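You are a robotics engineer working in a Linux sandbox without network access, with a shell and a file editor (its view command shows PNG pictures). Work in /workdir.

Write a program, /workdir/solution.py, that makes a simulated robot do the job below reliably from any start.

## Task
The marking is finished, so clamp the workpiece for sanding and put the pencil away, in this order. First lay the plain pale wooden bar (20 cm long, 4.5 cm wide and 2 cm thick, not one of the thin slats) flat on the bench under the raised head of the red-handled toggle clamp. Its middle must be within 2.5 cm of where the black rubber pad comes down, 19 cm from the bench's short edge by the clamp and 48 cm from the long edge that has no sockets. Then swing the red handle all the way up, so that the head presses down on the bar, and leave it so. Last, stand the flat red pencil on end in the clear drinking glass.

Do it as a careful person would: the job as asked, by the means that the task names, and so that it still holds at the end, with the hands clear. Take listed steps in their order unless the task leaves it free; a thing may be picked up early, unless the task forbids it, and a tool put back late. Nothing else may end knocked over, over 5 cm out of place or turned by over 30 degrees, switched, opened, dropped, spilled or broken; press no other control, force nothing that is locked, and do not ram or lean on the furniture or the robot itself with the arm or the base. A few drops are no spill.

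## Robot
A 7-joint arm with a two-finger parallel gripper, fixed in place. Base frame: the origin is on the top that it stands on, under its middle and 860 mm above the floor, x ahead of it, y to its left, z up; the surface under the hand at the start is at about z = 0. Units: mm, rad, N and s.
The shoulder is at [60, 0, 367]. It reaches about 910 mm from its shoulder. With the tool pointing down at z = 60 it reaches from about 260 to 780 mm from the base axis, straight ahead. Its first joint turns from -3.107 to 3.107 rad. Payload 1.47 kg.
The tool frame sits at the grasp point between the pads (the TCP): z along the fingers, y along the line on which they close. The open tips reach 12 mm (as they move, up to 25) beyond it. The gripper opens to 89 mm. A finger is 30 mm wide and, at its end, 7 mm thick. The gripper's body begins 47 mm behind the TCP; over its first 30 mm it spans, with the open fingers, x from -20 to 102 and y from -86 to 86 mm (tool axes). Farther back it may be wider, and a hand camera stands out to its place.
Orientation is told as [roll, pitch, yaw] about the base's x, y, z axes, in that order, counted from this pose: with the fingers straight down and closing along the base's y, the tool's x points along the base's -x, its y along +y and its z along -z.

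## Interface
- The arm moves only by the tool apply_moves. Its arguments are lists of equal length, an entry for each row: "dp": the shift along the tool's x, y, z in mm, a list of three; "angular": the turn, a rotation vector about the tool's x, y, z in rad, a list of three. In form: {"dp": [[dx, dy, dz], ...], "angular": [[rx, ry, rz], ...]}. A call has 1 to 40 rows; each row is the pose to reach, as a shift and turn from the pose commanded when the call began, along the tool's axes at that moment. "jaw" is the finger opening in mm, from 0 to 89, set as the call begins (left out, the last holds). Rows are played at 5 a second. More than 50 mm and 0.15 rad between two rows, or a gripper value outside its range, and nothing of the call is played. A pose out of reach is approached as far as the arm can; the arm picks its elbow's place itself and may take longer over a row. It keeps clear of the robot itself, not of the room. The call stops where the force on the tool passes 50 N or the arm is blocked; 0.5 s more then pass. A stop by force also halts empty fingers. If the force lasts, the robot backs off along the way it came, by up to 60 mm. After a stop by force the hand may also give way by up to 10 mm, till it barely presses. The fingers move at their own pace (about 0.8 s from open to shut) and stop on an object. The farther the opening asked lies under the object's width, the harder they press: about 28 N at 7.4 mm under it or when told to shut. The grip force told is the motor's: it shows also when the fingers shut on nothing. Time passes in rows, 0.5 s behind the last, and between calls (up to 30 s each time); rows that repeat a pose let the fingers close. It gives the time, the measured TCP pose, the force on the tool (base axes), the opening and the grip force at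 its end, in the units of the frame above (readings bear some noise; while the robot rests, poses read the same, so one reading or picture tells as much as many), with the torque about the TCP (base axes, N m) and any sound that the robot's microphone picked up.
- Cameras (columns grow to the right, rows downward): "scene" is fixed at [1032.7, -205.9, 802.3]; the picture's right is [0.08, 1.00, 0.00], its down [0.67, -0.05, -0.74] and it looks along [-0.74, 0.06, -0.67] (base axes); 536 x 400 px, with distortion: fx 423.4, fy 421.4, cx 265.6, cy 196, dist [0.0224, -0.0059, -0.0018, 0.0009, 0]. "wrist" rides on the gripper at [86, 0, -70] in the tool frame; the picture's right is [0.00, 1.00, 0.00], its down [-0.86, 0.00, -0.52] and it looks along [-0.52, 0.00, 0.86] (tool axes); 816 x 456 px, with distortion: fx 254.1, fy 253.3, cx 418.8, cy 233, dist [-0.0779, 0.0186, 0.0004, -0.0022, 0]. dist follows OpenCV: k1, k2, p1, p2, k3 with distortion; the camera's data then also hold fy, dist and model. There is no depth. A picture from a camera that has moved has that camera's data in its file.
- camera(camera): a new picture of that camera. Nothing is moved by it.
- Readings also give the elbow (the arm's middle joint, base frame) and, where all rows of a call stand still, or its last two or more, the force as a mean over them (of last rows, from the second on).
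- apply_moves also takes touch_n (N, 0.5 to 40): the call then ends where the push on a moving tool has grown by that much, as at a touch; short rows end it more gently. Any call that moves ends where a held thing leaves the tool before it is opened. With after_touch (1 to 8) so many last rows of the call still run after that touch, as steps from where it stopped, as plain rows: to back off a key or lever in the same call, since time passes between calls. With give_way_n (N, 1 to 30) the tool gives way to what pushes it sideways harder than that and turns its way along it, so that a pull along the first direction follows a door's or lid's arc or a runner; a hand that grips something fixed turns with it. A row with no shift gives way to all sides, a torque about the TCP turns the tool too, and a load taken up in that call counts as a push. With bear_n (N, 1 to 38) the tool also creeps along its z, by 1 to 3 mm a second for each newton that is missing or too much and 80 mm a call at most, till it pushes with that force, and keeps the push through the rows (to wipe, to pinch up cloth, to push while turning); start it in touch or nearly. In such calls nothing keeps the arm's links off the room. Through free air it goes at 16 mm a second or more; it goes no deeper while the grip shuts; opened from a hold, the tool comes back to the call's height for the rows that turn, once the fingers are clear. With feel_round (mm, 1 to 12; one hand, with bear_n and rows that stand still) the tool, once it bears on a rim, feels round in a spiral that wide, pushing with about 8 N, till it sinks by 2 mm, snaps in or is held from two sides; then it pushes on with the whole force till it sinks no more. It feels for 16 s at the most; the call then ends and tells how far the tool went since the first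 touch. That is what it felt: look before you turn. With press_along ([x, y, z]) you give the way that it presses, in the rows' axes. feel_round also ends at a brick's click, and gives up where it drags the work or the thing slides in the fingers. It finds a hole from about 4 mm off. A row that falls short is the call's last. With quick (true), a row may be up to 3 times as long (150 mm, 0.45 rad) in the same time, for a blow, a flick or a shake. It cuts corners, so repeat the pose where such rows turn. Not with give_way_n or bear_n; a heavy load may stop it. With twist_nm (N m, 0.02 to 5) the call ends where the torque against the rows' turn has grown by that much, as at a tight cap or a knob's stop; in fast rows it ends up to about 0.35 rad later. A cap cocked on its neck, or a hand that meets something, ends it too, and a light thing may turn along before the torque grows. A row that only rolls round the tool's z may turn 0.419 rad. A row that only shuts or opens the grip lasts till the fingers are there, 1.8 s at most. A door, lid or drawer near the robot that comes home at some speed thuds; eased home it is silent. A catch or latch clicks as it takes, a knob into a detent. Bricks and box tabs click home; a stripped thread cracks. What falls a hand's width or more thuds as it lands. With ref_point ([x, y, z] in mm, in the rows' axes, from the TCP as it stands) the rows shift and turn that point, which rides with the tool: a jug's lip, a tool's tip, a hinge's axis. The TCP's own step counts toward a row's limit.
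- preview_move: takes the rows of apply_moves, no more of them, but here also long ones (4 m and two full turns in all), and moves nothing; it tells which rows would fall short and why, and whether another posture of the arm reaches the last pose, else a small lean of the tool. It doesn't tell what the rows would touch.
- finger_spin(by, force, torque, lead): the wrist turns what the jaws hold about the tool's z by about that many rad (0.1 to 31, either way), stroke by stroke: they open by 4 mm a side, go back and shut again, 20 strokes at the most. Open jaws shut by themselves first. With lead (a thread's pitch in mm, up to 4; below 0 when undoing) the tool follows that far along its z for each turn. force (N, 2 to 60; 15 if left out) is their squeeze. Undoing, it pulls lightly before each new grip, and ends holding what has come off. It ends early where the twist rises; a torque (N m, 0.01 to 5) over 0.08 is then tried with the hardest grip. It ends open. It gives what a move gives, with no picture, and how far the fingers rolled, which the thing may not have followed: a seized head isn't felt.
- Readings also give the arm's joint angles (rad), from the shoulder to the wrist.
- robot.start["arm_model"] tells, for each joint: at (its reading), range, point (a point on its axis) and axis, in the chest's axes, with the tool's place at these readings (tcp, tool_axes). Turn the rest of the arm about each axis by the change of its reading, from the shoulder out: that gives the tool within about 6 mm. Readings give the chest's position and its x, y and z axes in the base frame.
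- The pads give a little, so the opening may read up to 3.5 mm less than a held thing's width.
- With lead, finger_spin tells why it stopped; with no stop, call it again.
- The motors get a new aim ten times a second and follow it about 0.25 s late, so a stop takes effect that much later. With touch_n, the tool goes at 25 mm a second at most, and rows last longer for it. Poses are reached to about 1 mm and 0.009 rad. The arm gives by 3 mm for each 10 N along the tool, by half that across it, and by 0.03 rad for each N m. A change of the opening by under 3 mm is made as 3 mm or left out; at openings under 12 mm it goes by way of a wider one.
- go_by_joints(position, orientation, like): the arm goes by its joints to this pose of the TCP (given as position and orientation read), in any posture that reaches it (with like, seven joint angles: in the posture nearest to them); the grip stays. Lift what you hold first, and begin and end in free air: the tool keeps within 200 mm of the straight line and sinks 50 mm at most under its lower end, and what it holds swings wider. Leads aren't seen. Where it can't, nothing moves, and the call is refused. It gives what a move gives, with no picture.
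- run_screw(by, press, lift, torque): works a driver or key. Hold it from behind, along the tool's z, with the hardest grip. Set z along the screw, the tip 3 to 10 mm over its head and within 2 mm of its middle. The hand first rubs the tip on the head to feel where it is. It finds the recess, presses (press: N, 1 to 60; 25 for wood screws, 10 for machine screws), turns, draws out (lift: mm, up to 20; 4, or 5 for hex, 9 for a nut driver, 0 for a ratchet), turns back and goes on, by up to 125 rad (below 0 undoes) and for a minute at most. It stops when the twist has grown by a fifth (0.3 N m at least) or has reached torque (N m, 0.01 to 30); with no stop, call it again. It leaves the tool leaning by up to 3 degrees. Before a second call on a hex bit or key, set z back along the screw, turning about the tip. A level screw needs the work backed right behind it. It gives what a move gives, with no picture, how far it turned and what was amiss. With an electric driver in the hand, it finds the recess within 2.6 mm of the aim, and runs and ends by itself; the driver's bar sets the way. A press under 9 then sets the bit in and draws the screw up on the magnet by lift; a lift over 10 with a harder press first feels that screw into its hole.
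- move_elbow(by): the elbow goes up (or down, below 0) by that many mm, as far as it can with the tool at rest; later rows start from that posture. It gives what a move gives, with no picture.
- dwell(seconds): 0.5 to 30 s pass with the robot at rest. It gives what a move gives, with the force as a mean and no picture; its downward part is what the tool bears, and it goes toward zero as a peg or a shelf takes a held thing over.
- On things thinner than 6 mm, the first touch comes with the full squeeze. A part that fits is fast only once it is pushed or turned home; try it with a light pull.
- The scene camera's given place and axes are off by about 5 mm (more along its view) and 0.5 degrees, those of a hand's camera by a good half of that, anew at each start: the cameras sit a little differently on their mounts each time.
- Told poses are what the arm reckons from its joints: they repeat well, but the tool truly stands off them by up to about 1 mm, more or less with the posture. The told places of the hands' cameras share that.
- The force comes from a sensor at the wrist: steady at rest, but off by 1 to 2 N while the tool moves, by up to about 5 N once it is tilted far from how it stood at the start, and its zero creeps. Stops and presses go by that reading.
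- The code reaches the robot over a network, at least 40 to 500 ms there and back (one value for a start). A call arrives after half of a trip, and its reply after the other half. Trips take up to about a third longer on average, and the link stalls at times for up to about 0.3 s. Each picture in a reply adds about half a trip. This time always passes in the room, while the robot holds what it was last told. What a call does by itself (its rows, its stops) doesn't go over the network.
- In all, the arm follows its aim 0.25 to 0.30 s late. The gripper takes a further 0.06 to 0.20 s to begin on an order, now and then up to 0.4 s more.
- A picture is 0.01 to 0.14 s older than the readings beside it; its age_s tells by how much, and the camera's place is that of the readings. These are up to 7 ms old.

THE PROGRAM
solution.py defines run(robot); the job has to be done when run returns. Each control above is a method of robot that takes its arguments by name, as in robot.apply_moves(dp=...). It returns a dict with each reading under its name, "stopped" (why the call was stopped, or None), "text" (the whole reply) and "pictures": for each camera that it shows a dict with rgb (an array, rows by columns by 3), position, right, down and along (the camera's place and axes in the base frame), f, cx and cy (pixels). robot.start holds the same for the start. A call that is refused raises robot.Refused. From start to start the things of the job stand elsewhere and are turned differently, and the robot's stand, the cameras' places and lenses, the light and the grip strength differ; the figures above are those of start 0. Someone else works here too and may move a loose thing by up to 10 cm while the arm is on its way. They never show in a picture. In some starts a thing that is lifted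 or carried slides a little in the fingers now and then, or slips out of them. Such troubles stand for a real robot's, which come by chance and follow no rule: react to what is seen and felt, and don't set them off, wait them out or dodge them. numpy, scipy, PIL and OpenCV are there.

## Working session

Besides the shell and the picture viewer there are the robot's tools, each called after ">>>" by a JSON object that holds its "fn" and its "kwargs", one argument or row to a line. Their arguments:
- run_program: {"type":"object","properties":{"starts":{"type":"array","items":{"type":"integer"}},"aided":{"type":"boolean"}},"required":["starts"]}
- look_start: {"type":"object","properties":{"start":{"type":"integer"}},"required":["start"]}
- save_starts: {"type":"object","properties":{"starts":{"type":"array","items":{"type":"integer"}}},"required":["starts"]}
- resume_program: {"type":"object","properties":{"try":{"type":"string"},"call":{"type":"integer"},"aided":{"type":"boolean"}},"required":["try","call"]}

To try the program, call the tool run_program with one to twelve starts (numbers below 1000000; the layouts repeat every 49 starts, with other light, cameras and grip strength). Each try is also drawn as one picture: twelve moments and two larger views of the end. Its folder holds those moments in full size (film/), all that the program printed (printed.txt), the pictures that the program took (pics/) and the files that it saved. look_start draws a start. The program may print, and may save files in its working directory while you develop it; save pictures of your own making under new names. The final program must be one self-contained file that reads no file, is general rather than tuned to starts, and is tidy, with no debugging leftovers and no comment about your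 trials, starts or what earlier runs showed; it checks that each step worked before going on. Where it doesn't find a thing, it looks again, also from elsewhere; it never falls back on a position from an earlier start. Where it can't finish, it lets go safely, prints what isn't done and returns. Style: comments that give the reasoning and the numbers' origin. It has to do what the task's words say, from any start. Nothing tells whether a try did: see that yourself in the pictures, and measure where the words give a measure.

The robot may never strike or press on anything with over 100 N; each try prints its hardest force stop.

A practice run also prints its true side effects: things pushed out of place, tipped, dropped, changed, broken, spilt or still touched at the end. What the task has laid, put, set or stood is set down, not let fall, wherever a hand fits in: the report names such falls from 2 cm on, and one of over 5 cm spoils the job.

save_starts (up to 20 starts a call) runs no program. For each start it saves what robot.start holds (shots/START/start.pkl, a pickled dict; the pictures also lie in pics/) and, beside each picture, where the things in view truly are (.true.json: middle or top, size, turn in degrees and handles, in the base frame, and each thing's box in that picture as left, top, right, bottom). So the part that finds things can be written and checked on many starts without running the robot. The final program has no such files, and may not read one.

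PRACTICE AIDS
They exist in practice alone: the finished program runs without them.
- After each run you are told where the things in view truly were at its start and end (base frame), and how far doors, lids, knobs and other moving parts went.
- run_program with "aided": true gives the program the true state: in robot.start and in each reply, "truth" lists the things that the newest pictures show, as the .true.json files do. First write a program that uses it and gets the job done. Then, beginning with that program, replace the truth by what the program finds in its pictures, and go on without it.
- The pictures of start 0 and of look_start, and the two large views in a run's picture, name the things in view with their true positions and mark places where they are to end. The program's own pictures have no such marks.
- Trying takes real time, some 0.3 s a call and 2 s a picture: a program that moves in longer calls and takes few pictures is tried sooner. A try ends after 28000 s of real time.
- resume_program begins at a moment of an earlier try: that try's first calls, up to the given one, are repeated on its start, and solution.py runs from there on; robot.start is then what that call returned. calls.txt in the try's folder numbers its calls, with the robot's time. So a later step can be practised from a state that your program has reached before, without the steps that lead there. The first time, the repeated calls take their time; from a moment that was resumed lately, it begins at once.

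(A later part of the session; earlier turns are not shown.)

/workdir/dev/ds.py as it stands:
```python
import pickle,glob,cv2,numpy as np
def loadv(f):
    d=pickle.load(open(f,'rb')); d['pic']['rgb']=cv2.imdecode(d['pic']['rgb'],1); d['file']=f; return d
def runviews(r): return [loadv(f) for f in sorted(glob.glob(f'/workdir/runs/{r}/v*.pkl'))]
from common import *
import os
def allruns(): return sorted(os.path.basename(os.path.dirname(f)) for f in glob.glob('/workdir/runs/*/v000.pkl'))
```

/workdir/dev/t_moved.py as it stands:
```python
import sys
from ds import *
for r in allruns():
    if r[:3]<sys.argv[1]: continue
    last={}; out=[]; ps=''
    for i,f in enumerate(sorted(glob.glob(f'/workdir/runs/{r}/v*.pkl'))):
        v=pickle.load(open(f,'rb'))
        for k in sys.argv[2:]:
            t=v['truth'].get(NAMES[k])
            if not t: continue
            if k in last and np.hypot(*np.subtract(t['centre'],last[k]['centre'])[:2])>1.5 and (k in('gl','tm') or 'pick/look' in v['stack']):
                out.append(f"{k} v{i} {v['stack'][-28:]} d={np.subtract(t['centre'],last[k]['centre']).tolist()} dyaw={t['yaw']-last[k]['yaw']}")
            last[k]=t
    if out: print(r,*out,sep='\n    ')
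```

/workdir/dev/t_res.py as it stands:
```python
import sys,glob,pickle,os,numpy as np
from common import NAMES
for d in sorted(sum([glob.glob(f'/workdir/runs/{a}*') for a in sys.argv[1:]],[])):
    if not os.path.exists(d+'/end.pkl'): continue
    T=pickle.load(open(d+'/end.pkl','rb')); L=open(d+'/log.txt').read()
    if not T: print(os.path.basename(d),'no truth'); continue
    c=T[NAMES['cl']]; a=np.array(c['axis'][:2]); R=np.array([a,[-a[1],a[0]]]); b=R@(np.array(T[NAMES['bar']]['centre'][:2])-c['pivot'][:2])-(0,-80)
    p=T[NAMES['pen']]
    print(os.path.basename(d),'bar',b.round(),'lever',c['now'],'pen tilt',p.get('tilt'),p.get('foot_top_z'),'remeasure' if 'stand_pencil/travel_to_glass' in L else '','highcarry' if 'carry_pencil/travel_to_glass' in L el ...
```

>>> {"fn": "run_program", "kwargs": {
  "starts": [14,24,25,27,28,29,30,31,32,33,34,35],
  "aided": true
}}

```text
start 14: the program ran to its end; ended at 253 s after 149 calls; force stops 0; side effects: none; picture: runs/020_start14/film.png
truly, at the start (base frame, mm): burnt-ended scribe strip middle [445.0, -111.0, 10.0], turned -90.0 degrees; toggle clamp lever middle [403.0, 10.0, 80.0], turned to -0.0 degrees (shut 0.0, open 55.0); carpenter pencil middle [196.0, -294.0, 4.0], turned 66.0 degrees; tumbler middle [10.0, -439.0, 46.0], turned -67.0 degrees; short drawer pull middle [561.0, 142.0, 10.0], turned 0.0 degrees; pull tray middle [560.0, 110.0, 20.0], turned 0.0 degrees; short drawer pull middle [560.0, 103.0, 10.0], turned 0.0 degrees; short drawer pull middle [559.0, 61.0, 10.0], turned 0.0 degrees
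truly, at the end (base frame, mm): burnt-ended scribe strip middle [301.0, 10.0, 9.0], turned -90.0 degrees; toggle clamp lever middle [363.0, 10.0, 83.0], turned to 54.1 degrees (shut 0.0, open 55.0); carpenter pencil middle [-20.0, -439.0, 84.0], turned -6.0 degrees; tumbler middle [10.0, -439.0, 46.0], turned -67.0 degrees; screwdriver bit middle [170.0, -566.0, 19.0], turned to 0.0 degrees (shut 0.0, open 360.0); screwdriver direction switch middle [182.0, -633.0, 42.0], slid to 8.0 (shut 0.0, open 16.0)
truly, parts that move: toggle clamp lever turns from 0 (shut) to 55 (open) degrees: -0 at the start, -0 to 54.2 on the way, 54.1 at the end; outlet test button slides from 0 (shut) to 3 (open) mm: -0 at the start, -0 to -0 on the way, -0 at the end; outlet reset button slides from 0 (shut) to 3 (open) mm: -0 at the start, -0 to -0 on the way, -0 at the end; hot glue gun trigger turns from 0 (shut) to 18 (open) degrees: -0 at the start, -0 to -0 on the way, -0 at the end; screwdriver bit turns from 0 (shut) to 360 (open) degrees: 0 at the start, 0 to 0 on the way, 0 at the end; glue gun switch slides from 0 (shut) to 12 (open) mm: 0 at the start, 0 to 0 on the way, 0 at the end; left cleat screw slides from 0 (shut) to 17 (open) mm: 0 at the start, 0 to 0 on the way, 0 at the end; screwdriver direction switch slides from 0 (shut) to 16 (open) mm: 8 at the start, 8 to 8 on the way, 8 at the end
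lay_bar: the bar isn't where it was
lay_bar: the bar isn't where it was
lay_bar: the bar isn't where it was
The job is done.
cpu 37

start 24: the program ran to its end; ended at 248 s after 156 calls; force stops 0; side effects: none; picture: runs/020_start24/film.png
truly, at the start (base frame, mm): burnt-ended scribe strip middle [401.0, 155.0, 10.0], turned -45.0 degrees; toggle clamp lever middle [348.0, 292.0, 80.0], turned to -0.0 degrees (shut 0.0, open 55.0); carpenter pencil middle [263.0, -83.0, 4.0], turned 136.0 degrees; tumbler middle [341.0, -370.0, 46.0], turned 61.0 degrees; short drawer pull middle [422.0, 439.0, 10.0], turned 45.0 degrees; short drawer pull middle [394.0, 469.0, 10.0], turned 45.0 degrees; pull tray middle [389.0, 474.0, 20.0], turned 45.0 degrees; short drawer pull middle [366.0, 497.0, 10.0], turned 45.0 degrees; battery charger middle [580.0, 269.0, 24.0], turned -45.0 degrees
truly, at the end (base frame, mm): burnt-ended scribe strip middle [284.0, 213.0, 9.0], turned -44.0 degrees; toggle clamp lever middle [320.0, 264.0, 83.0], turned to 54.1 degrees (shut 0.0, open 55.0); carpenter pencil middle [320.0, -392.0, 83.0], turned 51.0 degrees; tumbler middle [341.0, -370.0, 46.0], turned 61.0 degrees; screwdriver bit middle [591.0, -280.0, 19.0], turned to 0.0 degrees (shut 0.0, open 360.0); countertop template strip middle [518.0, -147.0, 3.0], turned -45.0 degrees
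truly, parts that move: toggle clamp lever turns from 0 (shut) to 55 (open) degrees: -0 at the start, -0 to 54.1 on the way, 54.1 at the end; hot glue gun trigger turns from 0 (shut) to 18 (open) degrees: -0 at the start, -0 to -0 on the way, -0 at the end; screwdriver bit turns from 0 (shut) to 360 (open) degrees: 0 at the start, 0 to 0 on the way, 0 at the end; screwdriver direction switch slides from 0 (shut) to 16 (open) mm: 8 at the start, 8 to 8 on the way, 8 at the end; left cleat screw slides from 0 (shut) to 17 (open) mm: 0 at the start, 0 to 0 on the way, 0 at the end; outlet test button slides from 0 (shut) to 3 (open) mm: -0 at the start, -0 to -0 on the way, -0 at the end; outlet reset button slides from 0 (shut) to 3 (open) mm: -0 at the start, -0 to -0 on the way, -0 at the end; glue gun pack release button slides from 0 (shut) to 3 (open) mm: -0 at the start, -0 to -0 on the way, -0 at the end
lay_bar: stopped in row 6: the held thing left the tool; the commanded pose is now the measured one
lay_bar: stopped in row 10: the force on the tool changed by as much as was asked; the commanded pose now lies on the row's line, as far along as the tool got
stand_pencil: stopped in row 12: the held thing left the tool; the commanded pose is now the measured one
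The job is done.
cpu 33

start 25: the program ran to its end; ended at 195 s after 102 calls; force stops 0; side effects: none; picture: runs/020_start25/film.png
truly, at the start (base frame, mm): burnt-ended scribe strip middle [330.0, -678.0, 10.0], turned 135.0 degrees; fitter's bench top top [-325.0, -113.0, 0.0], turned 135.0 degrees; toggle clamp lever middle [111.0, -751.0, 80.0], turned to -0.0 degrees (shut 0.0, open 55.0); carpenter pencil middle [444.0, -485.0, 4.0], turned -82.0 degrees; tumbler middle [18.0, -193.0, 46.0], turned -133.0 degrees; countertop template strip middle [120.0, -410.0, 3.0], turned 135.0 degrees
truly, at the end (base frame, mm): burnt-ended scribe strip middle [184.0, -678.0, 9.0], turned 135.0 degrees; fitter's bench top top [-325.0, -113.0, 0.0], turned 135.0 degrees; toggle clamp lever middle [140.0, -723.0, 83.0], turned to 54.1 degrees (shut 0.0, open 55.0); carpenter pencil middle [37.0, -170.0, 84.0], turned -133.0 degrees; tumbler middle [18.0, -193.0, 46.0], turned -133.0 degrees; screwdriver bit middle [-132.0, -180.0, 19.0], turned to 0.0 degrees (shut 0.0, open 360.0); screwdriver direction switch middle [-188.0, -141.0, 42.0], slid to 8.0 (shut 0.0, open 16.0); push-start screwdriver middle [-223.0, -120.0, 19.0], turned -38.0 degrees; left cleat screw middle [-282.0, -225.0, 46.0], slid to 0.0 (shut 0.0, open 17.0); middle cleat screw middle [-357.0, -145.0, 46.0], slid to 0.0 (shut 0.0, open 17.0); screwdriver cell middle [-308.0, -65.0, 19.0], turned -33.0 degrees; countertop template strip middle [120.0, -410.0, 3.0], turned 135.0 degrees; glue gun switch middle [-373.0, -449.0, 211.0], slid to 0.0 (shut 0.0, open 12.0); island cleat middle [-357.0, -145.0, 19.0], turned 133.0 degrees; hot glue gun middle [-369.0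, -427.0, 130.0], turned 155.0 degrees
truly, parts that move: toggle clamp lever turns from 0 (shut) to 55 (open) degrees: -0 at the start, -0 to 54.2 on the way, 54.1 at the end; outlet test button slides from 0 (shut) to 3 (open) mm: -0 at the start, -0 to -0 on the way, -0 at the end; outlet reset button slides from 0 (shut) to 3 (open) mm: -0 at the start, -0 to -0 on the way, -0 at the end; glue gun switch slides from 0 (shut) to 12 (open) mm: 0 at the start, 0 to 0 on the way, 0 at the end; screwdriver bit turns from 0 (shut) to 360 (open) degrees: 0 at the start, 0 to 0 on the way, 0 at the end; screwdriver direction switch slides from 0 (shut) to 16 (open) mm: 8 at the start, 8 to 8 on the way, 8 at the end; middle cleat screw slides from 0 (shut) to 17 (open) mm: 0 at the start, 0 to 0 on the way, 0 at the end; left cleat screw slides from 0 (shut) to 17 (open) mm: 0 at the start, 0 to 0 on the way, 0 at the end
The job is done.
cpu 25

start 27: the program ran to its end; ended at 232 s after 128 calls; force stops 0; side effects: none; picture: runs/020_start27/film.png
truly, at the start (base frame, mm): burnt-ended scribe strip middle [470.0, -65.0, 10.0], turned -45.0 degrees; fitter's bench top top [714.0, -417.0, 0.0], turned -45.0 degrees; toggle clamp lever middle [277.0, 221.0, 80.0], turned to -0.0 degrees (shut 0.0, open 55.0); carpenter pencil middle [29.0, -278.0, 4.0], turned 49.0 degrees; tumbler middle [294.0, -544.0, 46.0], turned 119.0 degrees; short drawer pull middle [352.0, 368.0, 10.0], turned 45.0 degrees; short drawer pull middle [323.0, 398.0, 10.0], turned 45.0 degrees; pull tray middle [318.0, 403.0, 20.0], turned 45.0 degrees; short drawer pull middle [296.0, 426.0, 10.0], turned 45.0 degrees; battery charger middle [509.0, 198.0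, 24.0], turned -45.0 degrees
truly, at the end (base frame, mm): burnt-ended scribe strip middle [208.0, 150.0, 9.0], turned -45.0 degrees; fitter's bench top top [714.0, -417.0, 0.0], turned -45.0 degrees; toggle clamp lever middle [249.0, 193.0, 83.0], turned to 54.1 degrees (shut 0.0, open 55.0); carpenter pencil middle [271.0, -564.0, 84.0], turned 43.0 degrees; tumbler middle [294.0, -544.0, 46.0], turned 119.0 degrees; screwdriver bit middle [521.0, -351.0, 19.0], turned to 0.0 degrees (shut 0.0, open 360.0); screwdriver direction switch middle [577.0, -389.0, 42.0], slid to 8.0 (shut 0.0, open 16.0)
truly, parts that move: toggle clamp lever turns from 0 (shut) to 55 (open) degrees: -0 at the start, -0 to 54.2 on the way, 54.1 at the end; outlet test button slides from 0 (shut) to 3 (open) mm: -0 at the start, -0 to -0 on the way, -0 at the end; outlet reset button slides from 0 (shut) to 3 (open) mm: -0 at the start, -0 to -0 on the way, -0 at the end; hot glue gun trigger turns from 0 (shut) to 18 (open) degrees: -0 at the start, -0 to -0 on the way, -0 at the end; glue gun switch slides from 0 (shut) to 12 (open) mm: 0 at the start, 0 to 0 on the way, 0 at the end; screwdriver bit turns from 0 (shut) to 360 (open) degrees: 0 at the start, 0 to 0 on the way, 0 at the end; left cleat screw slides from 0 (shut) to 17 (open) mm: 0 at the start, 0 to 0 on the way, 0 at the end; screwdriver direction switch slides from 0 (shut) to 16 (open) mm: 8 at the start, 8 to 8 on the way, 8 at the end
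The job is done.
cpu 31

start 28: the program ran to its end; ended at 204 s after 105 calls; force stops 0; side effects: none; picture: runs/020_start28/film.png
truly, at the start (base frame, mm): burnt-ended scribe strip middle [324.0, 110.0, 10.0], turned -45.0 degrees; fitter's bench top top [714.0, -346.0, 0.0], turned -45.0 degrees; toggle clamp lever middle [277.0, 292.0, 80.0], turned to -0.0 degrees (shut 0.0, open 55.0); carpenter pencil middle [273.0, -168.0, 4.0], turned 145.0 degrees; tumbler middle [497.0, -407.0, 46.0], turned 93.0 degrees; battery charger middle [509.0, 269.0, 24.0], turned -45.0 degrees
truly, at the end (base frame, mm): burnt-ended scribe strip middle [205.0, 218.0, 9.0], turned -45.0 degrees; fitter's bench top top [714.0, -346.0, 0.0], turned -45.0 degrees; toggle clamp lever middle [249.0, 264.0, 83.0], turned to 54.1 degrees (shut 0.0, open 55.0); carpenter pencil middle [528.0, -406.0, 84.0], turned -177.0 degrees; tumbler middle [497.0, -407.0, 46.0], turned 93.0 degrees; screwdriver direction switch middle [577.0, -319.0, 42.0], slid to 8.0 (shut 0.0, open 16.0); screwdriver bit middle [521.0, -280.0, 19.0], turned to 0.0 degrees (shut 0.0, open 360.0); push-start screwdriver middle [612.0, -339.0, 19.0], turned 142.0 degrees; left cleat screw middle [671.0, -234.0, 46.0], slid to 0.0 (shut 0.0, open 17.0); screwdriver cell middle [697.0, -394.0, 19.0], turned 147.0 degrees; countertop template strip middle [463.0, -131.0, 3.0], turned -45.0 degrees; middle cleat screw middle [746.0, -314.0, 46.0], slid to 0.0 (shut 0.0, open 17.0); island cleat middle [746.0, -314.0, 19.0], turned -47.0 degrees; hot glue gun trigger middle [746.0, -59.0, 146.0], turned to -0.0 degrees (shut 0.0, open 18.0); sander pack release button middle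 [850.0, -238.0, 128.0], slid to -0.0 (shut 0.0, open 3.0); spare sanding plate middle [746.0, -505.0, 2.0], turned -38.0 degrees
truly, parts that move: toggle clamp lever turns from 0 (shut) to 55 (open) degrees: -0 at the start, -0 to 54.2 on the way, 54.1 at the end; outlet test button slides from 0 (shut) to 3 (open) mm: -0 at the start, -0 to -0 on the way, -0 at the end; outlet reset button slides from 0 (shut) to 3 (open) mm: -0 at the start, -0 to -0 on the way, -0 at the end; hot glue gun trigger turns from 0 (shut) to 18 (open) degrees: -0 at the start, -0 to -0 on the way, -0 at the end; glue gun switch slides from 0 (shut) to 12 (open) mm: 0 at the start, 0 to 0 on the way, 0 at the end; screwdriver bit turns from 0 (shut) to 360 (open) degrees: 0 at the start, 0 to 0 on the way, 0 at the end; screwdriver direction switch slides from 0 (shut) to 16 (open) mm: 8 at the start, 8 to 8 on the way, 8 at the end; left cleat screw slides from 0 (shut) to 17 (open) mm: 0 at the start, 0 to 0 on the way, 0 at the end
The job is done.
cpu 22

start 29: the program ran to its end; ended at 195 s after 103 calls; force stops 0; side effects: none; picture: runs/020_start29/film.png
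truly, at the start (base frame, mm): burnt-ended scribe strip middle [101.0, -551.0, 10.0], turned 135.0 degrees; fitter's bench top top [-325.0, -113.0, 0.0], turned 135.0 degrees; toggle clamp lever middle [111.0, -751.0, 80.0], turned to -0.0 degrees (shut 0.0, open 55.0); carpenter pencil middle [471.0, -460.0, 4.0], turned 66.0 degrees; tumbler middle [7.0, -204.0, 46.0], turned -65.0 degrees; glue gun switch middle [-373.0, -449.0, 211.0], slid to 0.0 (shut 0.0, open 12.0); hot glue gun trigger middle [-357.0, -401.0, 146.0], turned to -0.0 degrees (shut 0.0, open 18.0); hot glue gun middle [-369.0, -427.0, 130.0], turned 155.0 degrees; left cleat screw middle [-282.0, -225.0, 46.0], slid to 0.0 (shut 0.0, open 17.0); battery pack middle [-368.0, -424.0, 25.0], turned 155.0 degrees; screwdriver direction switch middle [-188.0, -141.0, 42.0], slid to 8.0 (shut 0.0, open 16.0); screwdriver bit middle [-132.0, -180.0, 19.0], turned to 0.0 degrees (shut 0.0, open 360.0); outlet reset button middle [-311.0, -617.0, 68.0], slid to -0.0 (shut 0.0, open 3.0); outlet test button middle [-292.0, -637.0, 68.0], slid to -0.0 (shut 0.0, open 3.0); middle cleat screw middle [-357.0, -145.0, 46.0], slid to 0.0 (shut 0.0, open 17.0); charger plug middle [-285.0, -611.0, 38.0], turned 135.0 degrees
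truly, at the end (base frame, mm): burnt-ended scribe strip middle [183.0, -679.0, 9.0], turned 135.0 degrees; fitter's bench top top [-325.0, -113.0, 0.0], turned 135.0 degrees; toggle clamp lever middle [140.0, -723.0, 83.0], turned to 54.1 degrees (shut 0.0, open 55.0); carpenter pencil middle [20.0, -176.0, 84.0], turned 67.0 degrees; tumbler middle [7.0, -204.0, 46.0], turned -65.0 degrees; screwdriver bit middle [-132.0, -180.0, 19.0], turned to 0.0 degrees (shut 0.0, open 360.0); screwdriver direction switch middle [-188.0, -141.0, 42.0], slid to 8.0 (shut 0.0, open 16.0); push-start screwdriver middle [-223.0, -120.0, 19.0], turned -38.0 degrees; left cleat screw middle [-282.0, -225.0, 46.0], slid to 0.0 (shut 0.0, open 17.0); hot glue gun trigger middle [-357.0, -401.0, 146.0], turned to -0.0 degrees (shut 0.0, open 18.0); middle cleat screw middle [-357.0, -145.0, 46.0], slid to 0.0 (shut 0.0, open 17.0); countertop template strip middle [112.0, -402.0, 3.0], turned 135.0 degrees; screwdriver cell middle [-308.0, -65.0, 19.0], turned -33.0 degrees; glue gun switch middle [-373.0, -449.0, 211.0], slid to 0.0 (shut 0.0, open 12.0); island cleat middle [-357.0, -145.0, 19.0], turned 133.0 degrees; hot glue gun middle [-369.0, -427.0, 130.0], turned 155.0 degrees
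truly, parts that move: toggle clamp lever turns from 0 (shut) to 55 (open) degrees: -0 at the start, -0 to 54.2 on the way, 54.1 at the end; glue gun switch slides from 0 (shut) to 12 (open) mm: 0 at the start, 0 to 0 on the way, 0 at the end; hot glue gun trigger turns from 0 (shut) to 18 (open) degrees: -0 at the start, -0 to -0 on the way, -0 at the end; left cleat screw slides from 0 (shut) to 17 (open) mm: 0 at the start, 0 to 0 on the way, 0 at the end; screwdriver direction switch slides from 0 (shut) to 16 (open) mm: 8 at the start, 8 to 8 on the way, 8 at the end; screwdriver bit turns from 0 (shut) to 360 (open) degrees: 0 at the start, 0 to 0 on the way, 0 at the end; outlet reset button slides from 0 (shut) to 3 (open) mm: -0 at the start, -0 to -0 on the way, -0 at the end; outlet test button slides from 0 (shut) to 3 (open) mm: -0 at the start, -0 to -0 on the way, -0 at the end
The job is done.
cpu 24

start 30: the program ran to its end; ended at 237 s after 123 calls; force stops 0; side effects: none; picture: runs/020_start30/film.png
truly, at the start (base frame, mm): burnt-ended scribe strip middle [370.0, 94.0, 10.0], turned 135.0 degrees; fitter's bench top top [-255.0, 311.0, 0.0], turned 135.0 degrees; toggle clamp lever middle [182.0, -327.0, 80.0], turned to -0.0 degrees (shut 0.0, open 55.0); carpenter pencil middle [284.0, 264.0, 4.0], turned -160.0 degrees; tumbler middle [93.0, 469.0, 46.0], turned -178.0 degrees
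truly, at the end (base frame, mm): burnt-ended scribe strip middle [252.0, -254.0, 9.0], turned 135.0 degrees; fitter's bench top top [-255.0, 311.0, 0.0], turned 135.0 degrees; toggle clamp lever middle [210.0, -299.0, 83.0], turned to 54.1 degrees (shut 0.0, open 55.0); carpenter pencil middle [99.0, 499.0, 84.0], turned -103.0 degrees; tumbler middle [93.0, 469.0, 46.0], turned -178.0 degrees; screwdriver direction switch middle [-117.0, 283.0, 42.0], slid to 8.0 (shut 0.0, open 16.0); countertop template strip middle [109.0, 208.0, 3.0], turned 135.0 degrees; screwdriver bit middle [-61.0, 245.0, 19.0], turned to 0.0 degrees (shut 0.0, open 360.0); push-start screwdriver middle [-152.0, 304.0, 19.0], turned -38.0 degrees; screwdriver cell middle [-237.0, 359.0, 19.0], turned -33.0 degrees
truly, parts that move: toggle clamp lever turns from 0 (shut) to 55 (open) degrees: -0 at the start, -0 to 54.1 on the way, 54.1 at the end; screwdriver direction switch slides from 0 (shut) to 16 (open) mm: 8 at the start, 8 to 8 on the way, 8 at the end; screwdriver bit turns from 0 (shut) to 360 (open) degrees: 0 at the start, 0 to 0 on the way, 0 at the end; outlet test button slides from 0 (shut) to 3 (open) mm: -0 at the start, -0 to -0 on the way, -0 at the end; outlet reset button slides from 0 (shut) to 3 (open) mm: -0 at the start, -0 to -0 on the way, -0 at the end; drill pack release button slides from 0 (shut) to 3 (open) mm: -0 at the start, -0 to -0 on the way, -0 at the end; cordless drill trigger turns from 0 (shut) to 18 (open) degrees: -0 at the start, -0 to -0 on the way, -0 at the end; left cleat screw slides from 0 (shut) to 17 (open) mm: 0 at the start, 0 to 0 on the way, 0 at the end
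lay_bar: the bar isn't where it was
The job is done.
cpu 27

start 31: the program ran to its end; ended at 223 s after 125 calls; force stops 0; side effects: none; picture: runs/020_start31/film.png
truly, at the start (base frame, mm): burnt-ended scribe strip middle [378.0, -80.0, 10.0], turned -45.0 degrees; fitter's bench top top [785.0, -346.0, 0.0], turned -45.0 degrees; toggle clamp lever middle [348.0, 292.0, 80.0], turned to -0.0 degrees (shut 0.0, open 55.0); carpenter pencil middle [205.0, -123.0, 4.0], turned 2.0 degrees; tumbler middle [508.0, -495.0, 46.0], turned -117.0 degrees; glue gun switch middle [832.0, -10.0, 211.0], slid to 0.0 (shut 0.0, open 12.0); hot glue gun trigger middle [816.0, -59.0, 146.0], turned to -0.0 degrees (shut 0.0, open 18.0); countertop template strip middle [393.0, -271.0, 3.0], turned -45.0 degrees; screwdriver bit middle [591.0, -280.0, 19.0], turned to 0.0 degrees (shut 0.0, open 360.0); hot glue gun middle [828.0, -33.0, 130.0], turned -25.0 degrees
truly, at the end (base frame, mm): burnt-ended scribe strip middle [276.0, 217.0, 9.0], turned -45.0 degrees; fitter's bench top top [785.0, -346.0, 0.0], turned -45.0 degrees; toggle clamp lever middle [320.0, 264.0, 83.0], turned to 54.1 degrees (shut 0.0, open 55.0); carpenter pencil middle [530.0, -516.0, 84.0], turned -45.0 degrees; tumbler middle [508.0, -495.0, 46.0], turned -117.0 degrees; screwdriver direction switch middle [647.0, -319.0, 42.0], slid to 8.0 (shut 0.0, open 16.0); screwdriver bit middle [591.0, -280.0, 19.0], turned to 0.0 degrees (shut 0.0, open 360.0); push-start screwdriver middle [682.0, -339.0, 19.0], turned 142.0 degrees; countertop template strip middle [393.0, -271.0, 3.0], turned -45.0 degrees; screwdriver cell middle [768.0, -394.0, 19.0],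 turned 147.0 degrees; left cleat screw middle [742.0, -234.0, 46.0], slid to 0.0 (shut 0.0, open 17.0); middle cleat screw middle [817.0, -314.0, 46.0], slid to 0.0 (shut 0.0, open 17.0); island cleat middle [817.0, -314.0, 19.0], turned -47.0 degrees; spare sanding plate middle [817.0, -505.0, 2.0], turned -38.0 degrees
truly, parts that move: toggle clamp lever turns from 0 (shut) to 55 (open) degrees: -0 at the start, -0 to 54.2 on the way, 54.1 at the end; glue gun switch slides from 0 (shut) to 12 (open) mm: 0 at the start, 0 to 0 on the way, 0 at the end; hot glue gun trigger turns from 0 (shut) to 18 (open) degrees: -0 at the start, -0 to -0 on the way, -0 at the end; screwdriver bit turns from 0 (shut) to 360 (open) degrees: 0 at the start, 0 to 0 on the way, 0 at the end; screwdriver direction switch slides from 0 (shut) to 16 (open) mm: 8 at the start, 8 to 8 on the way, 8 at the end; left cleat screw slides from 0 (shut) to 17 (open) mm: 0 at the start, 0 to 0 on the way, 0 at the end; outlet test button slides from 0 (shut) to 3 (open) mm: -0 at the start, -0 to -0 on the way, -0 at the end; outlet reset button slides from 0 (shut) to 3 (open) mm: -0 at the start, -0 to -0 on the way, -0 at the end
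lay_bar: stopped in row 8: the held thing left the tool; the commanded pose is now the measured one
The job is done.
cpu 35

start 32: the program ran to its end; ended at 184 s after 104 calls; force stops 0; side effects: none; picture: runs/020_start32/film.png
truly, at the start (base frame, mm): burnt-ended scribe strip middle [316.0, 227.0, 10.0], turned -135.0 degrees; fitter's bench top top [42.0, -325.0, 0.0], turned -135.0 degrees; toggle clamp lever middle [681.0, 111.0, 80.0], turned to -0.0 degrees (shut 0.0, open 55.0); carpenter pencil middle [223.0, 357.0, 4.0], turned 3.0 degrees; tumbler middle [116.0, 287.0, 46.0], turned -72.0 degrees; countertop template strip middle [281.0, 62.0, 3.0], turned -135.0 degrees
truly, at the end (base frame, mm): burnt-ended scribe strip middle [610.0, 184.0, 9.0], turned -135.0 degrees; fitter's bench top top [42.0, -325.0, 0.0], turned -135.0 degrees; toggle clamp lever middle [652.0, 140.0, 83.0], turned to 54.1 degrees (shut 0.0, open 55.0); carpenter pencil middle [87.0, 277.0, 84.0], turned -160.0 degrees; tumbler middle [116.0, 287.0, 46.0], turned -72.0 degrees
truly, parts that move: toggle clamp lever turns from 0 (shut) to 55 (open) degrees: -0 at the start, -0 to 54.1 on the way, 54.1 at the end; glue gun switch slides from 0 (shut) to 12 (open) mm: 0 at the start, 0 to 0 on the way, 0 at the end; outlet test button slides from 0 (shut) to 3 (open) mm: -0 at the start, -0 to -0 on the way, -0 at the end; hot glue gun trigger turns from 0 (shut) to 18 (open) degrees: -0 at the start, -0 to -0 on the way, -0 at the end; outlet reset button slides from 0 (shut) to 3 (open) mm: -0 at the start, -0 to -0 on the way, -0 at the end; glue gun pack release button slides from 0 (shut) to 3 (open) mm: -0 at the start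, -0 to -0 on the way, -0 at the end; sander switch slides from 0 (shut) to 14 (open) mm: 0 at the start, 0 to 0 on the way, 0 at the end; sander pad slides from 0 (shut) to 1 (open) mm: -0 at the start, -0 to -0 on the way, -0 at the end
The job is done.
cpu 26

start 33: the program ran to its end; ended at 204 s after 101 calls; force stops 0; side effects: none; picture: runs/020_start33/film.png
truly, at the start (base frame, mm): burnt-ended scribe strip middle [646.0, 318.0, 10.0], turned -135.0 degrees; fitter's bench top top [184.0, -255.0, 0.0], turned -135.0 degrees; toggle clamp lever middle [822.0, 182.0, 80.0], turned to -0.0 degrees (shut 0.0, open 55.0); carpenter pencil middle [543.0, 444.0, 4.0], turned 16.0 degrees; tumbler middle [197.0, 250.0, 46.0], turned 22.0 degrees; countertop template strip middle [371.0, 81.0, 3.0], turned -135.0 degrees; screwdriver bit middle [250.0, -61.0, 19.0], turned to 0.0 degrees (shut 0.0, open 360.0)
truly, at the end (base frame, mm): burnt-ended scribe strip middle [748.0, 254.0, 9.0], turned -135.0 degrees; fitter's bench top top [184.0, -255.0, 0.0], turned -135.0 degrees; toggle clamp lever middle [794.0, 211.0, 83.0], turned to 54.1 degrees (shut 0.0, open 55.0); carpenter pencil middle [170.0, 263.0, 84.0], turned -23.0 degrees; tumbler middle [197.0, 250.0, 46.0], turned 22.0 degrees; countertop template strip middle [371.0, 81.0, 3.0], turned -135.0 degrees; screwdriver bit middle [250.0, -61.0, 19.0], turned to 0.0 degrees (shut 0.0, open 360.0); screwdriver direction switch middle [212.0, -117.0, 42.0], slid to 8.0 (shut 0.0, open 16.0)
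truly, parts that move: toggle clamp lever turns from 0 (shut) to 55 (open) degrees: -0 at the start, -0 to 54.1 on the way, 54.1 at the end; screwdriver bit turns from 0 (shut) to 360 (open) degrees: 0 at the start, 0 to 0 on the way, 0 at the end; hot glue gun trigger turns from 0 (shut) to 18 (open) degrees: -0 at the start, -0 to -0 on the way, -0 at the end; glue gun switch slides from 0 (shut) to 12 (open) mm: 0 at the start, 0 to 0 on the way, 0 at the end; screwdriver direction switch slides from 0 (shut) to 16 (open) mm: 8 at the start, 8 to 8 on the way, 8 at the end; sander pack release button slides from 0 (shut) to 3 (open) mm: -0 at the start, -0 to -0 on the way, -0 at the end; glue gun pack release button slides from 0 (shut) to 3 (open) mm: -0 at the start, -0 to -0 on the way, -0 at the end; outlet reset button slides from 0 (shut) to 3 (open) mm: -0 at the start, -0 to -0 on the way, -0 at the end
The job is done.
cpu 26

start 34: the program ran to its end; ended at 263 s after 136 calls; force stops 0; side effects: none; picture: runs/020_start34/film.png
truly, at the start (base frame, mm): burnt-ended scribe strip middle [404.0, 57.0, 10.0], turned 135.0 degrees; fitter's bench top top [-255.0, 382.0, 0.0], turned 135.0 degrees; toggle clamp lever middle [182.0, -256.0, 80.0], turned to -0.0 degrees (shut 0.0, open 55.0); carpenter pencil middle [322.0, 226.0, 4.0], turned -164.0 degrees; tumbler middle [81.0, 482.0, 46.0], turned 75.0 degrees
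truly, at the end (base frame, mm): burnt-ended scribe strip middle [256.0, -186.0, 9.0], turned 135.0 degrees; fitter's bench top top [-255.0, 382.0, 0.0], turned 135.0 degrees; toggle clamp lever middle [210.0, -228.0, 83.0], turned to 54.1 degrees (shut 0.0, open 55.0); carpenter pencil middle [87.0, 512.0, 84.0], turned -102.0 degrees; tumbler middle [81.0, 482.0, 46.0], turned 75.0 degrees; countertop template strip middle [150.0, 320.0, 3.0], turned 135.0 degrees; screwdriver bit middle [-61.0, 315.0, 19.0], turned to 0.0 degrees (shut 0.0, open 360.0); screwdriver direction switch middle [-117.0, 354.0, 42.0], slid to 8.0 (shut 0.0, open 16.0); push-start screwdriver middle [-152.0, 375.0, 19.0], turned -38.0 degrees; left cleat screw middle [-211.0, 270.0, 46.0], slid to 0.0 (shut 0.0, open 17.0); screwdriver cell middle [-237.0, 430.0, 19.0], turned -33.0 degrees
truly, parts that move: toggle clamp lever turns from 0 (shut) to 55 (open) degrees: -0 at the start, -0 to 54.1 on the way, 54.1 at the end; screwdriver bit turns from 0 (shut) to 360 (open) degrees: 0 at the start, 0 to 0 on the way, 0 at the end; screwdriver direction switch slides from 0 (shut) to 16 (open) mm: 8 at the start, 8 to 8 on the way, 8 at the end; left cleat screw slides from 0 (shut) to 17 (open) mm: 0 at the start, 0 to 0 on the way, 0 at the end; middle cleat screw slides from 0 (shut) to 17 (open) mm: 0 at the start, 0 to 0 on the way, 0 at the end
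lay_bar: stopped in row 4: the held thing left the tool; the commanded pose is now the measured one
The job is done.
cpu 27

start 35: the program ran to its end; ended at 205 s after 104 calls; force stops 0; side effects: none; picture: runs/020_start35/film.png
truly, at the start (base frame, mm): burnt-ended scribe strip middle [367.0, 192.0, 10.0], turned -135.0 degrees; fitter's bench top top [184.0, -184.0, 0.0], turned -135.0 degrees; toggle clamp lever middle [822.0, 253.0, 80.0], turned to -0.0 degrees (shut 0.0, open 55.0); carpenter pencil middle [455.0, 478.0, 4.0], turned 23.0 degrees; tumbler middle [221.0, 85.0, 46.0], turned 135.0 degrees
truly, at the end (base frame, mm): burnt-ended scribe strip middle [749.0, 325.0, 9.0], turned 45.0 degrees; fitter's bench top top [184.0, -184.0, 0.0], turned -135.0 degrees; toggle clamp lever middle [794.0, 281.0, 83.0], turned to 54.1 degrees (shut 0.0, open 55.0); carpenter pencil middle [194.0, 101.0, 84.0], turned -32.0 degrees; tumbler middle [221.0, 85.0, 46.0], turned 135.0 degrees; screwdriver direction switch middle [212.0, -46.0, 42.0], slid to 8.0 (shut 0.0, open 16.0); screwdriver bit middle [250.0, 10.0, 19.0], turned to 0.0 degrees (shut 0.0, open 360.0); left cleat screw middle [296.0, -141.0, 46.0], slid to 0.0 (shut 0.0, open 17.0); push-start screwdriver middle [191.0, -81.0, 19.0], turned 52.0 degrees; middle cleat screw middle [216.0, -216.0, 46.0], slid to 0.0 (shut 0.0, open 17.0); hot glue gun trigger middle [471.0, -215.0, 146.0], turned to -0.0 degrees (shut 0.0, open 18.0); screwdriver cell middle [136.0, -167.0, 19.0], turned 57.0 degrees; countertop template strip middle [467.0, -1.0, 3.0], turned -135.0 degrees; island cleat middle [216.0, -216.0, 19.0], turned -137.0 degrees; glue gun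 switch middle [520.0, -231.0, 211.0], slid to 0.0 (shut 0.0, open 12.0); hot glue gun middle [497.0, -227.0, 130.0], turned -115.0 degrees
truly, parts that move: toggle clamp lever turns from 0 (shut) to 55 (open) degrees: -0 at the start, -0 to 54.1 on the way, 54.1 at the end; screwdriver bit turns from 0 (shut) to 360 (open) degrees: 0 at the start, 0 to 0 on the way, 0 at the end; glue gun switch slides from 0 (shut) to 12 (open) mm: 0 at the start, 0 to 0 on the way, 0 at the end; left cleat screw slides from 0 (shut) to 17 (open) mm: 0 at the start, 0 to 0 on the way, 0 at the end; outlet reset button slides from 0 (shut) to 3 (open) mm: -0 at the start, -0 to -0 on the way, -0 at the end; screwdriver direction switch slides from 0 (shut) to 16 (open) mm: 8 at the start, 8 to 8 on the way, 8 at the end; outlet test button slides from 0 (shut) to 3 (open) mm: -0 at the start, -0 to -0 on the way, -0 at the end; hot glue gun trigger turns from 0 (shut) to 18 (open) degrees: -0 at the start, -0 to -0 on the way, -0 at the end
The job is done.
cpu 25
```

```bash
cd /workdir/dev; python3 t_res.py 020; python3 t_moved.py 020 gl tm bar pen; for s in 14 24; do grep -n "PIC\|^[a-z]\|stopped" ../runs/020_start$s/log.txt | sed -n '8,36p' | cut -c1-150; echo; done
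```

```text
020_start14 bar [0. 1.] lever 54.1 pen tilt 77 [12.0, 155.0]   surveys 5 preview 0
020_start24 bar [11.  1.] lever 54.1 pen tilt 75 [12.0, 154.0]   surveys 5 preview 1
020_start25 bar [ 0. -1.] lever 54.1 pen tilt 82 [12.0, 157.0]   surveys 5 preview 0
020_start27 bar [1. 3.] lever 54.1 pen tilt 82 [12.0, 156.0]   surveys 11 preview 0
020_start28 bar [ 1. -2.] lever 54.1 pen tilt 81 [12.0, 156.0]   surveys 5 preview 0
020_start29 bar [0. 0.] lever 54.1 pen tilt 81 [12.0, 156.0]   surveys 5 preview 0
020_start30 bar [2. 1.] lever 54.1 pen tilt 80 [12.0, 156.0]   surveys 5 preview 3
020_start31 bar [ 2. -2.] lever 54.1 pen tilt 80 [12.0, 156.0]   surveys 5 preview 0
020_start32 bar [-1.  0.] lever 54.1 pen tilt 81 [12.0, 156.0]   surveys 5 preview 3
020_start33 bar [ 1. -1.] lever 54.1 pen tilt 79 [12.0, 156.0]   surveys 5 preview 0
020_start34 bar [-3.  0.] lever 54.1 pen tilt 79 [12.0, 156.0]   surveys 5 preview 0
020_start35 bar [ 1. -0.] lever 54.1 pen tilt 82 [12.0, 157.0]   surveys 5 preview 0
020_start14
    bar v10 lay_bar/pick/look d=[-13.0, -57.0, 0.0] dyaw=0.0
020_start30
    bar v10 lay_bar/pick/look d=[-57.0, -3.0, 0.0] dyaw=0.0
24:  #24 lay_bar/locate/see_close/look_down_on/look PIC v007 wrist
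27:  #27 lay_bar/locate/see_close/look_down_on/look PIC v008 wrist
31:  #32 lay_bar/pick/look PIC v009 wrist
33:  #34 lay_bar/pick/look PIC v010 wrist
34:lay_bar: the bar isn't where it was
38:  #39 lay_bar/locate/see_close/look_down_on/look PIC v011 wrist
41:  #42 lay_bar/locate/see_close/look_down_on/look PIC v012 wrist
45:  #47 lay_bar/pick/look PIC v013 wrist
47:  #49 lay_bar/pick/look PIC v014 wrist
48:lay_bar: the bar isn't where it was
52:  #54 lay_bar/locate/see_close/look_down_on/look PIC v015 wrist
55:  #57 lay_bar/locate/see_close/look_down_on/look PIC v016 wrist
59:  #62 lay_bar/pick/look PIC v017 wrist
61:  #64 lay_bar/pick/look PIC v018 wrist
62:lay_bar: the bar isn't where it was
66:  #69 lay_bar/locate/see_close/look_down_on/look PIC v019 wrist
70:  #73 lay_bar/locate/see_close/look_down_on/look PIC v020 wrist
74:  #78 lay_bar/pick/look PIC v021 wrist
76:  #80 lay_bar/pick/look PIC v022 wrist
78:  #82 lay_bar/pick/feel_down apply t=122.5 p=[433.8, -252.5, 24.7] F=[-0.4, -0.3, 1.2] w=65.3 q=[-1.0, 0.9, 0.2, 1.7, 0.3, 1.1, -2.6]  stopped in r
81:  #85 lay_bar/pick/look PIC v023 wrist
84:  #88 lay_bar/put_down/feel_down apply t=141.7 p=[300.6, -74.3, 28.5] F=[-0.1, -0.5, -0.8] w=44.9 q=[-1.1, 0.5, 0.4, 2.6, 0.6, 0.7, -2.8]  stopped 
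89:  #94 shut_clamp/inspect_clamp/look_down_on/look PIC v024 wrist
101:  #107 inspect_clamp/look_down_on/look PIC v025 wrist
105:  #111 stand_pencil/measure_glass/locate/see_close/look_down_on/look PIC v026 wrist
109:  #115 stand_pencil/measure_glass/look_down_on/look PIC v027 wrist
111:  #117 stand_pencil/take_pencil/locate/see_close/look_down_on/look PIC v028 wrist
117:  #124 stand_pencil/take_pencil/pick/look PIC v029 wrist
119:  #126 stand_pencil/take_pencil/pick/look PIC v030 wrist

24:  #24 lay_bar/locate/see_close/look_down_on/look PIC v007 wrist
27:  #27 lay_bar/locate/see_close/look_down_on/look PIC v008 wrist
31:  #32 lay_bar/pick/look PIC v009 wrist
33:  #34 lay_bar/pick/look PIC v010 wrist
35:  #36 lay_bar/pick/feel_down apply t=56.7 p=[448.0, 108.4, 23.5] F=[0.6, 0.4, 0.9] w=64.8 q=[0.1, 0.6, 0.1, 2.3, 0.4, 0.5, 0.6]  stopped in row 16:
38:  #39 lay_bar/pick/look PIC v011 wrist
40:  #41 lay_bar apply t=63.8 p=[400.9, 88.3, 47.3] F=[0.6, 0.4, 1.7] w=5.5 q=[0.1, 0.4, 0.1, 2.5, 0.5, 0.5, 0.5]  stopped in row 6: the held thing le
41:  #42 lay_bar/put_down/feel_down apply t=64.8 p=[399.7, 88.4, 46.6] F=[-0.2, -0.6, 4.3] w=0.0 q=[0.1, 0.4, 0.1, 2.5, 0.5, 0.5, 0.5]  stopped in row
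43:lay_bar: stopped in row 6: the held thing left the tool; the commanded pose is now the measured one
47:  #48 lay_bar/locate/see_close/look_down_on/look PIC v012 wrist
51:  #52 lay_bar/locate/see_close/look_down_on/look PIC v013 wrist
55:  #57 lay_bar/pick/look PIC v014 wrist
57:  #59 lay_bar/pick/look PIC v015 wrist
59:  #61 lay_bar/pick/feel_down apply t=93.9 p=[406.7, 88.8, 23.5] F=[0.1, 0.8, 1.3] w=65.1 q=[0.2, 0.5, -0.0, 2.4, 0.7, 0.5, 0.4]  stopped in row 16:
62:  #64 lay_bar/pick/look PIC v016 wrist
64:  #66 lay_bar apply t=104.4 p=[324.6, 170.8, 46.6] F=[0.0, -0.6, 3.5] w=0.0 q=[0.4, 0.3, 0.1, 2.6, 0.8, 0.4, 0.5]  stopped in row 10: the force on 
66:lay_bar: stopped in row 10: the force on the tool changed by as much as was asked; the commanded pose now lies on the row's line, as far along as t
70:  #72 shut_clamp/inspect_clamp/look_down_on/look PIC v017 wrist
82:  #85 inspect_clamp/look_down_on/look PIC v018 wrist
86:  #89 stand_pencil/measure_glass/locate/see_close/look_down_on/look PIC v019 wrist
90:  #93 stand_pencil/measure_glass/look_down_on/look PIC v020 wrist
93:  #96 stand_pencil/take_pencil/locate/see_close/look_down_on/look PIC v021 wrist
98:  #102 stand_pencil/take_pencil/pick/look PIC v022 wrist
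100:  #104 stand_pencil/take_pencil/pick/look PIC v023 wrist
102:  #106 stand_pencil/take_pencil/pick/feel_down apply t=168.9 p=[300.2, -119.6, 28.7] F=[1.0, 0.6, 2.1] w=33.7 q=[0.4, 0.9, -0.9, 2.3, 0.9, 1.2, 2.
105:  #109 stand_pencil/take_pencil/pick/look PIC v024 wrist
108:  #113 stand_pencil/carry_pencil apply t=177.9 p=[425.0, -223.1, 52.2] F=[0.9, 0.6, 1.3] w=0.0 q=[0.1, 1.1, -0.9, 1.7, 0.8, 1.5, 2.8]  stopped in 
109:stand_pencil: stopped in row 12: the held thing left the tool; the commanded pose is now the measured one
114:  #119 stand_pencil/measure_glass/locate/see_close/look_down_on/look PIC v025 wrist
```

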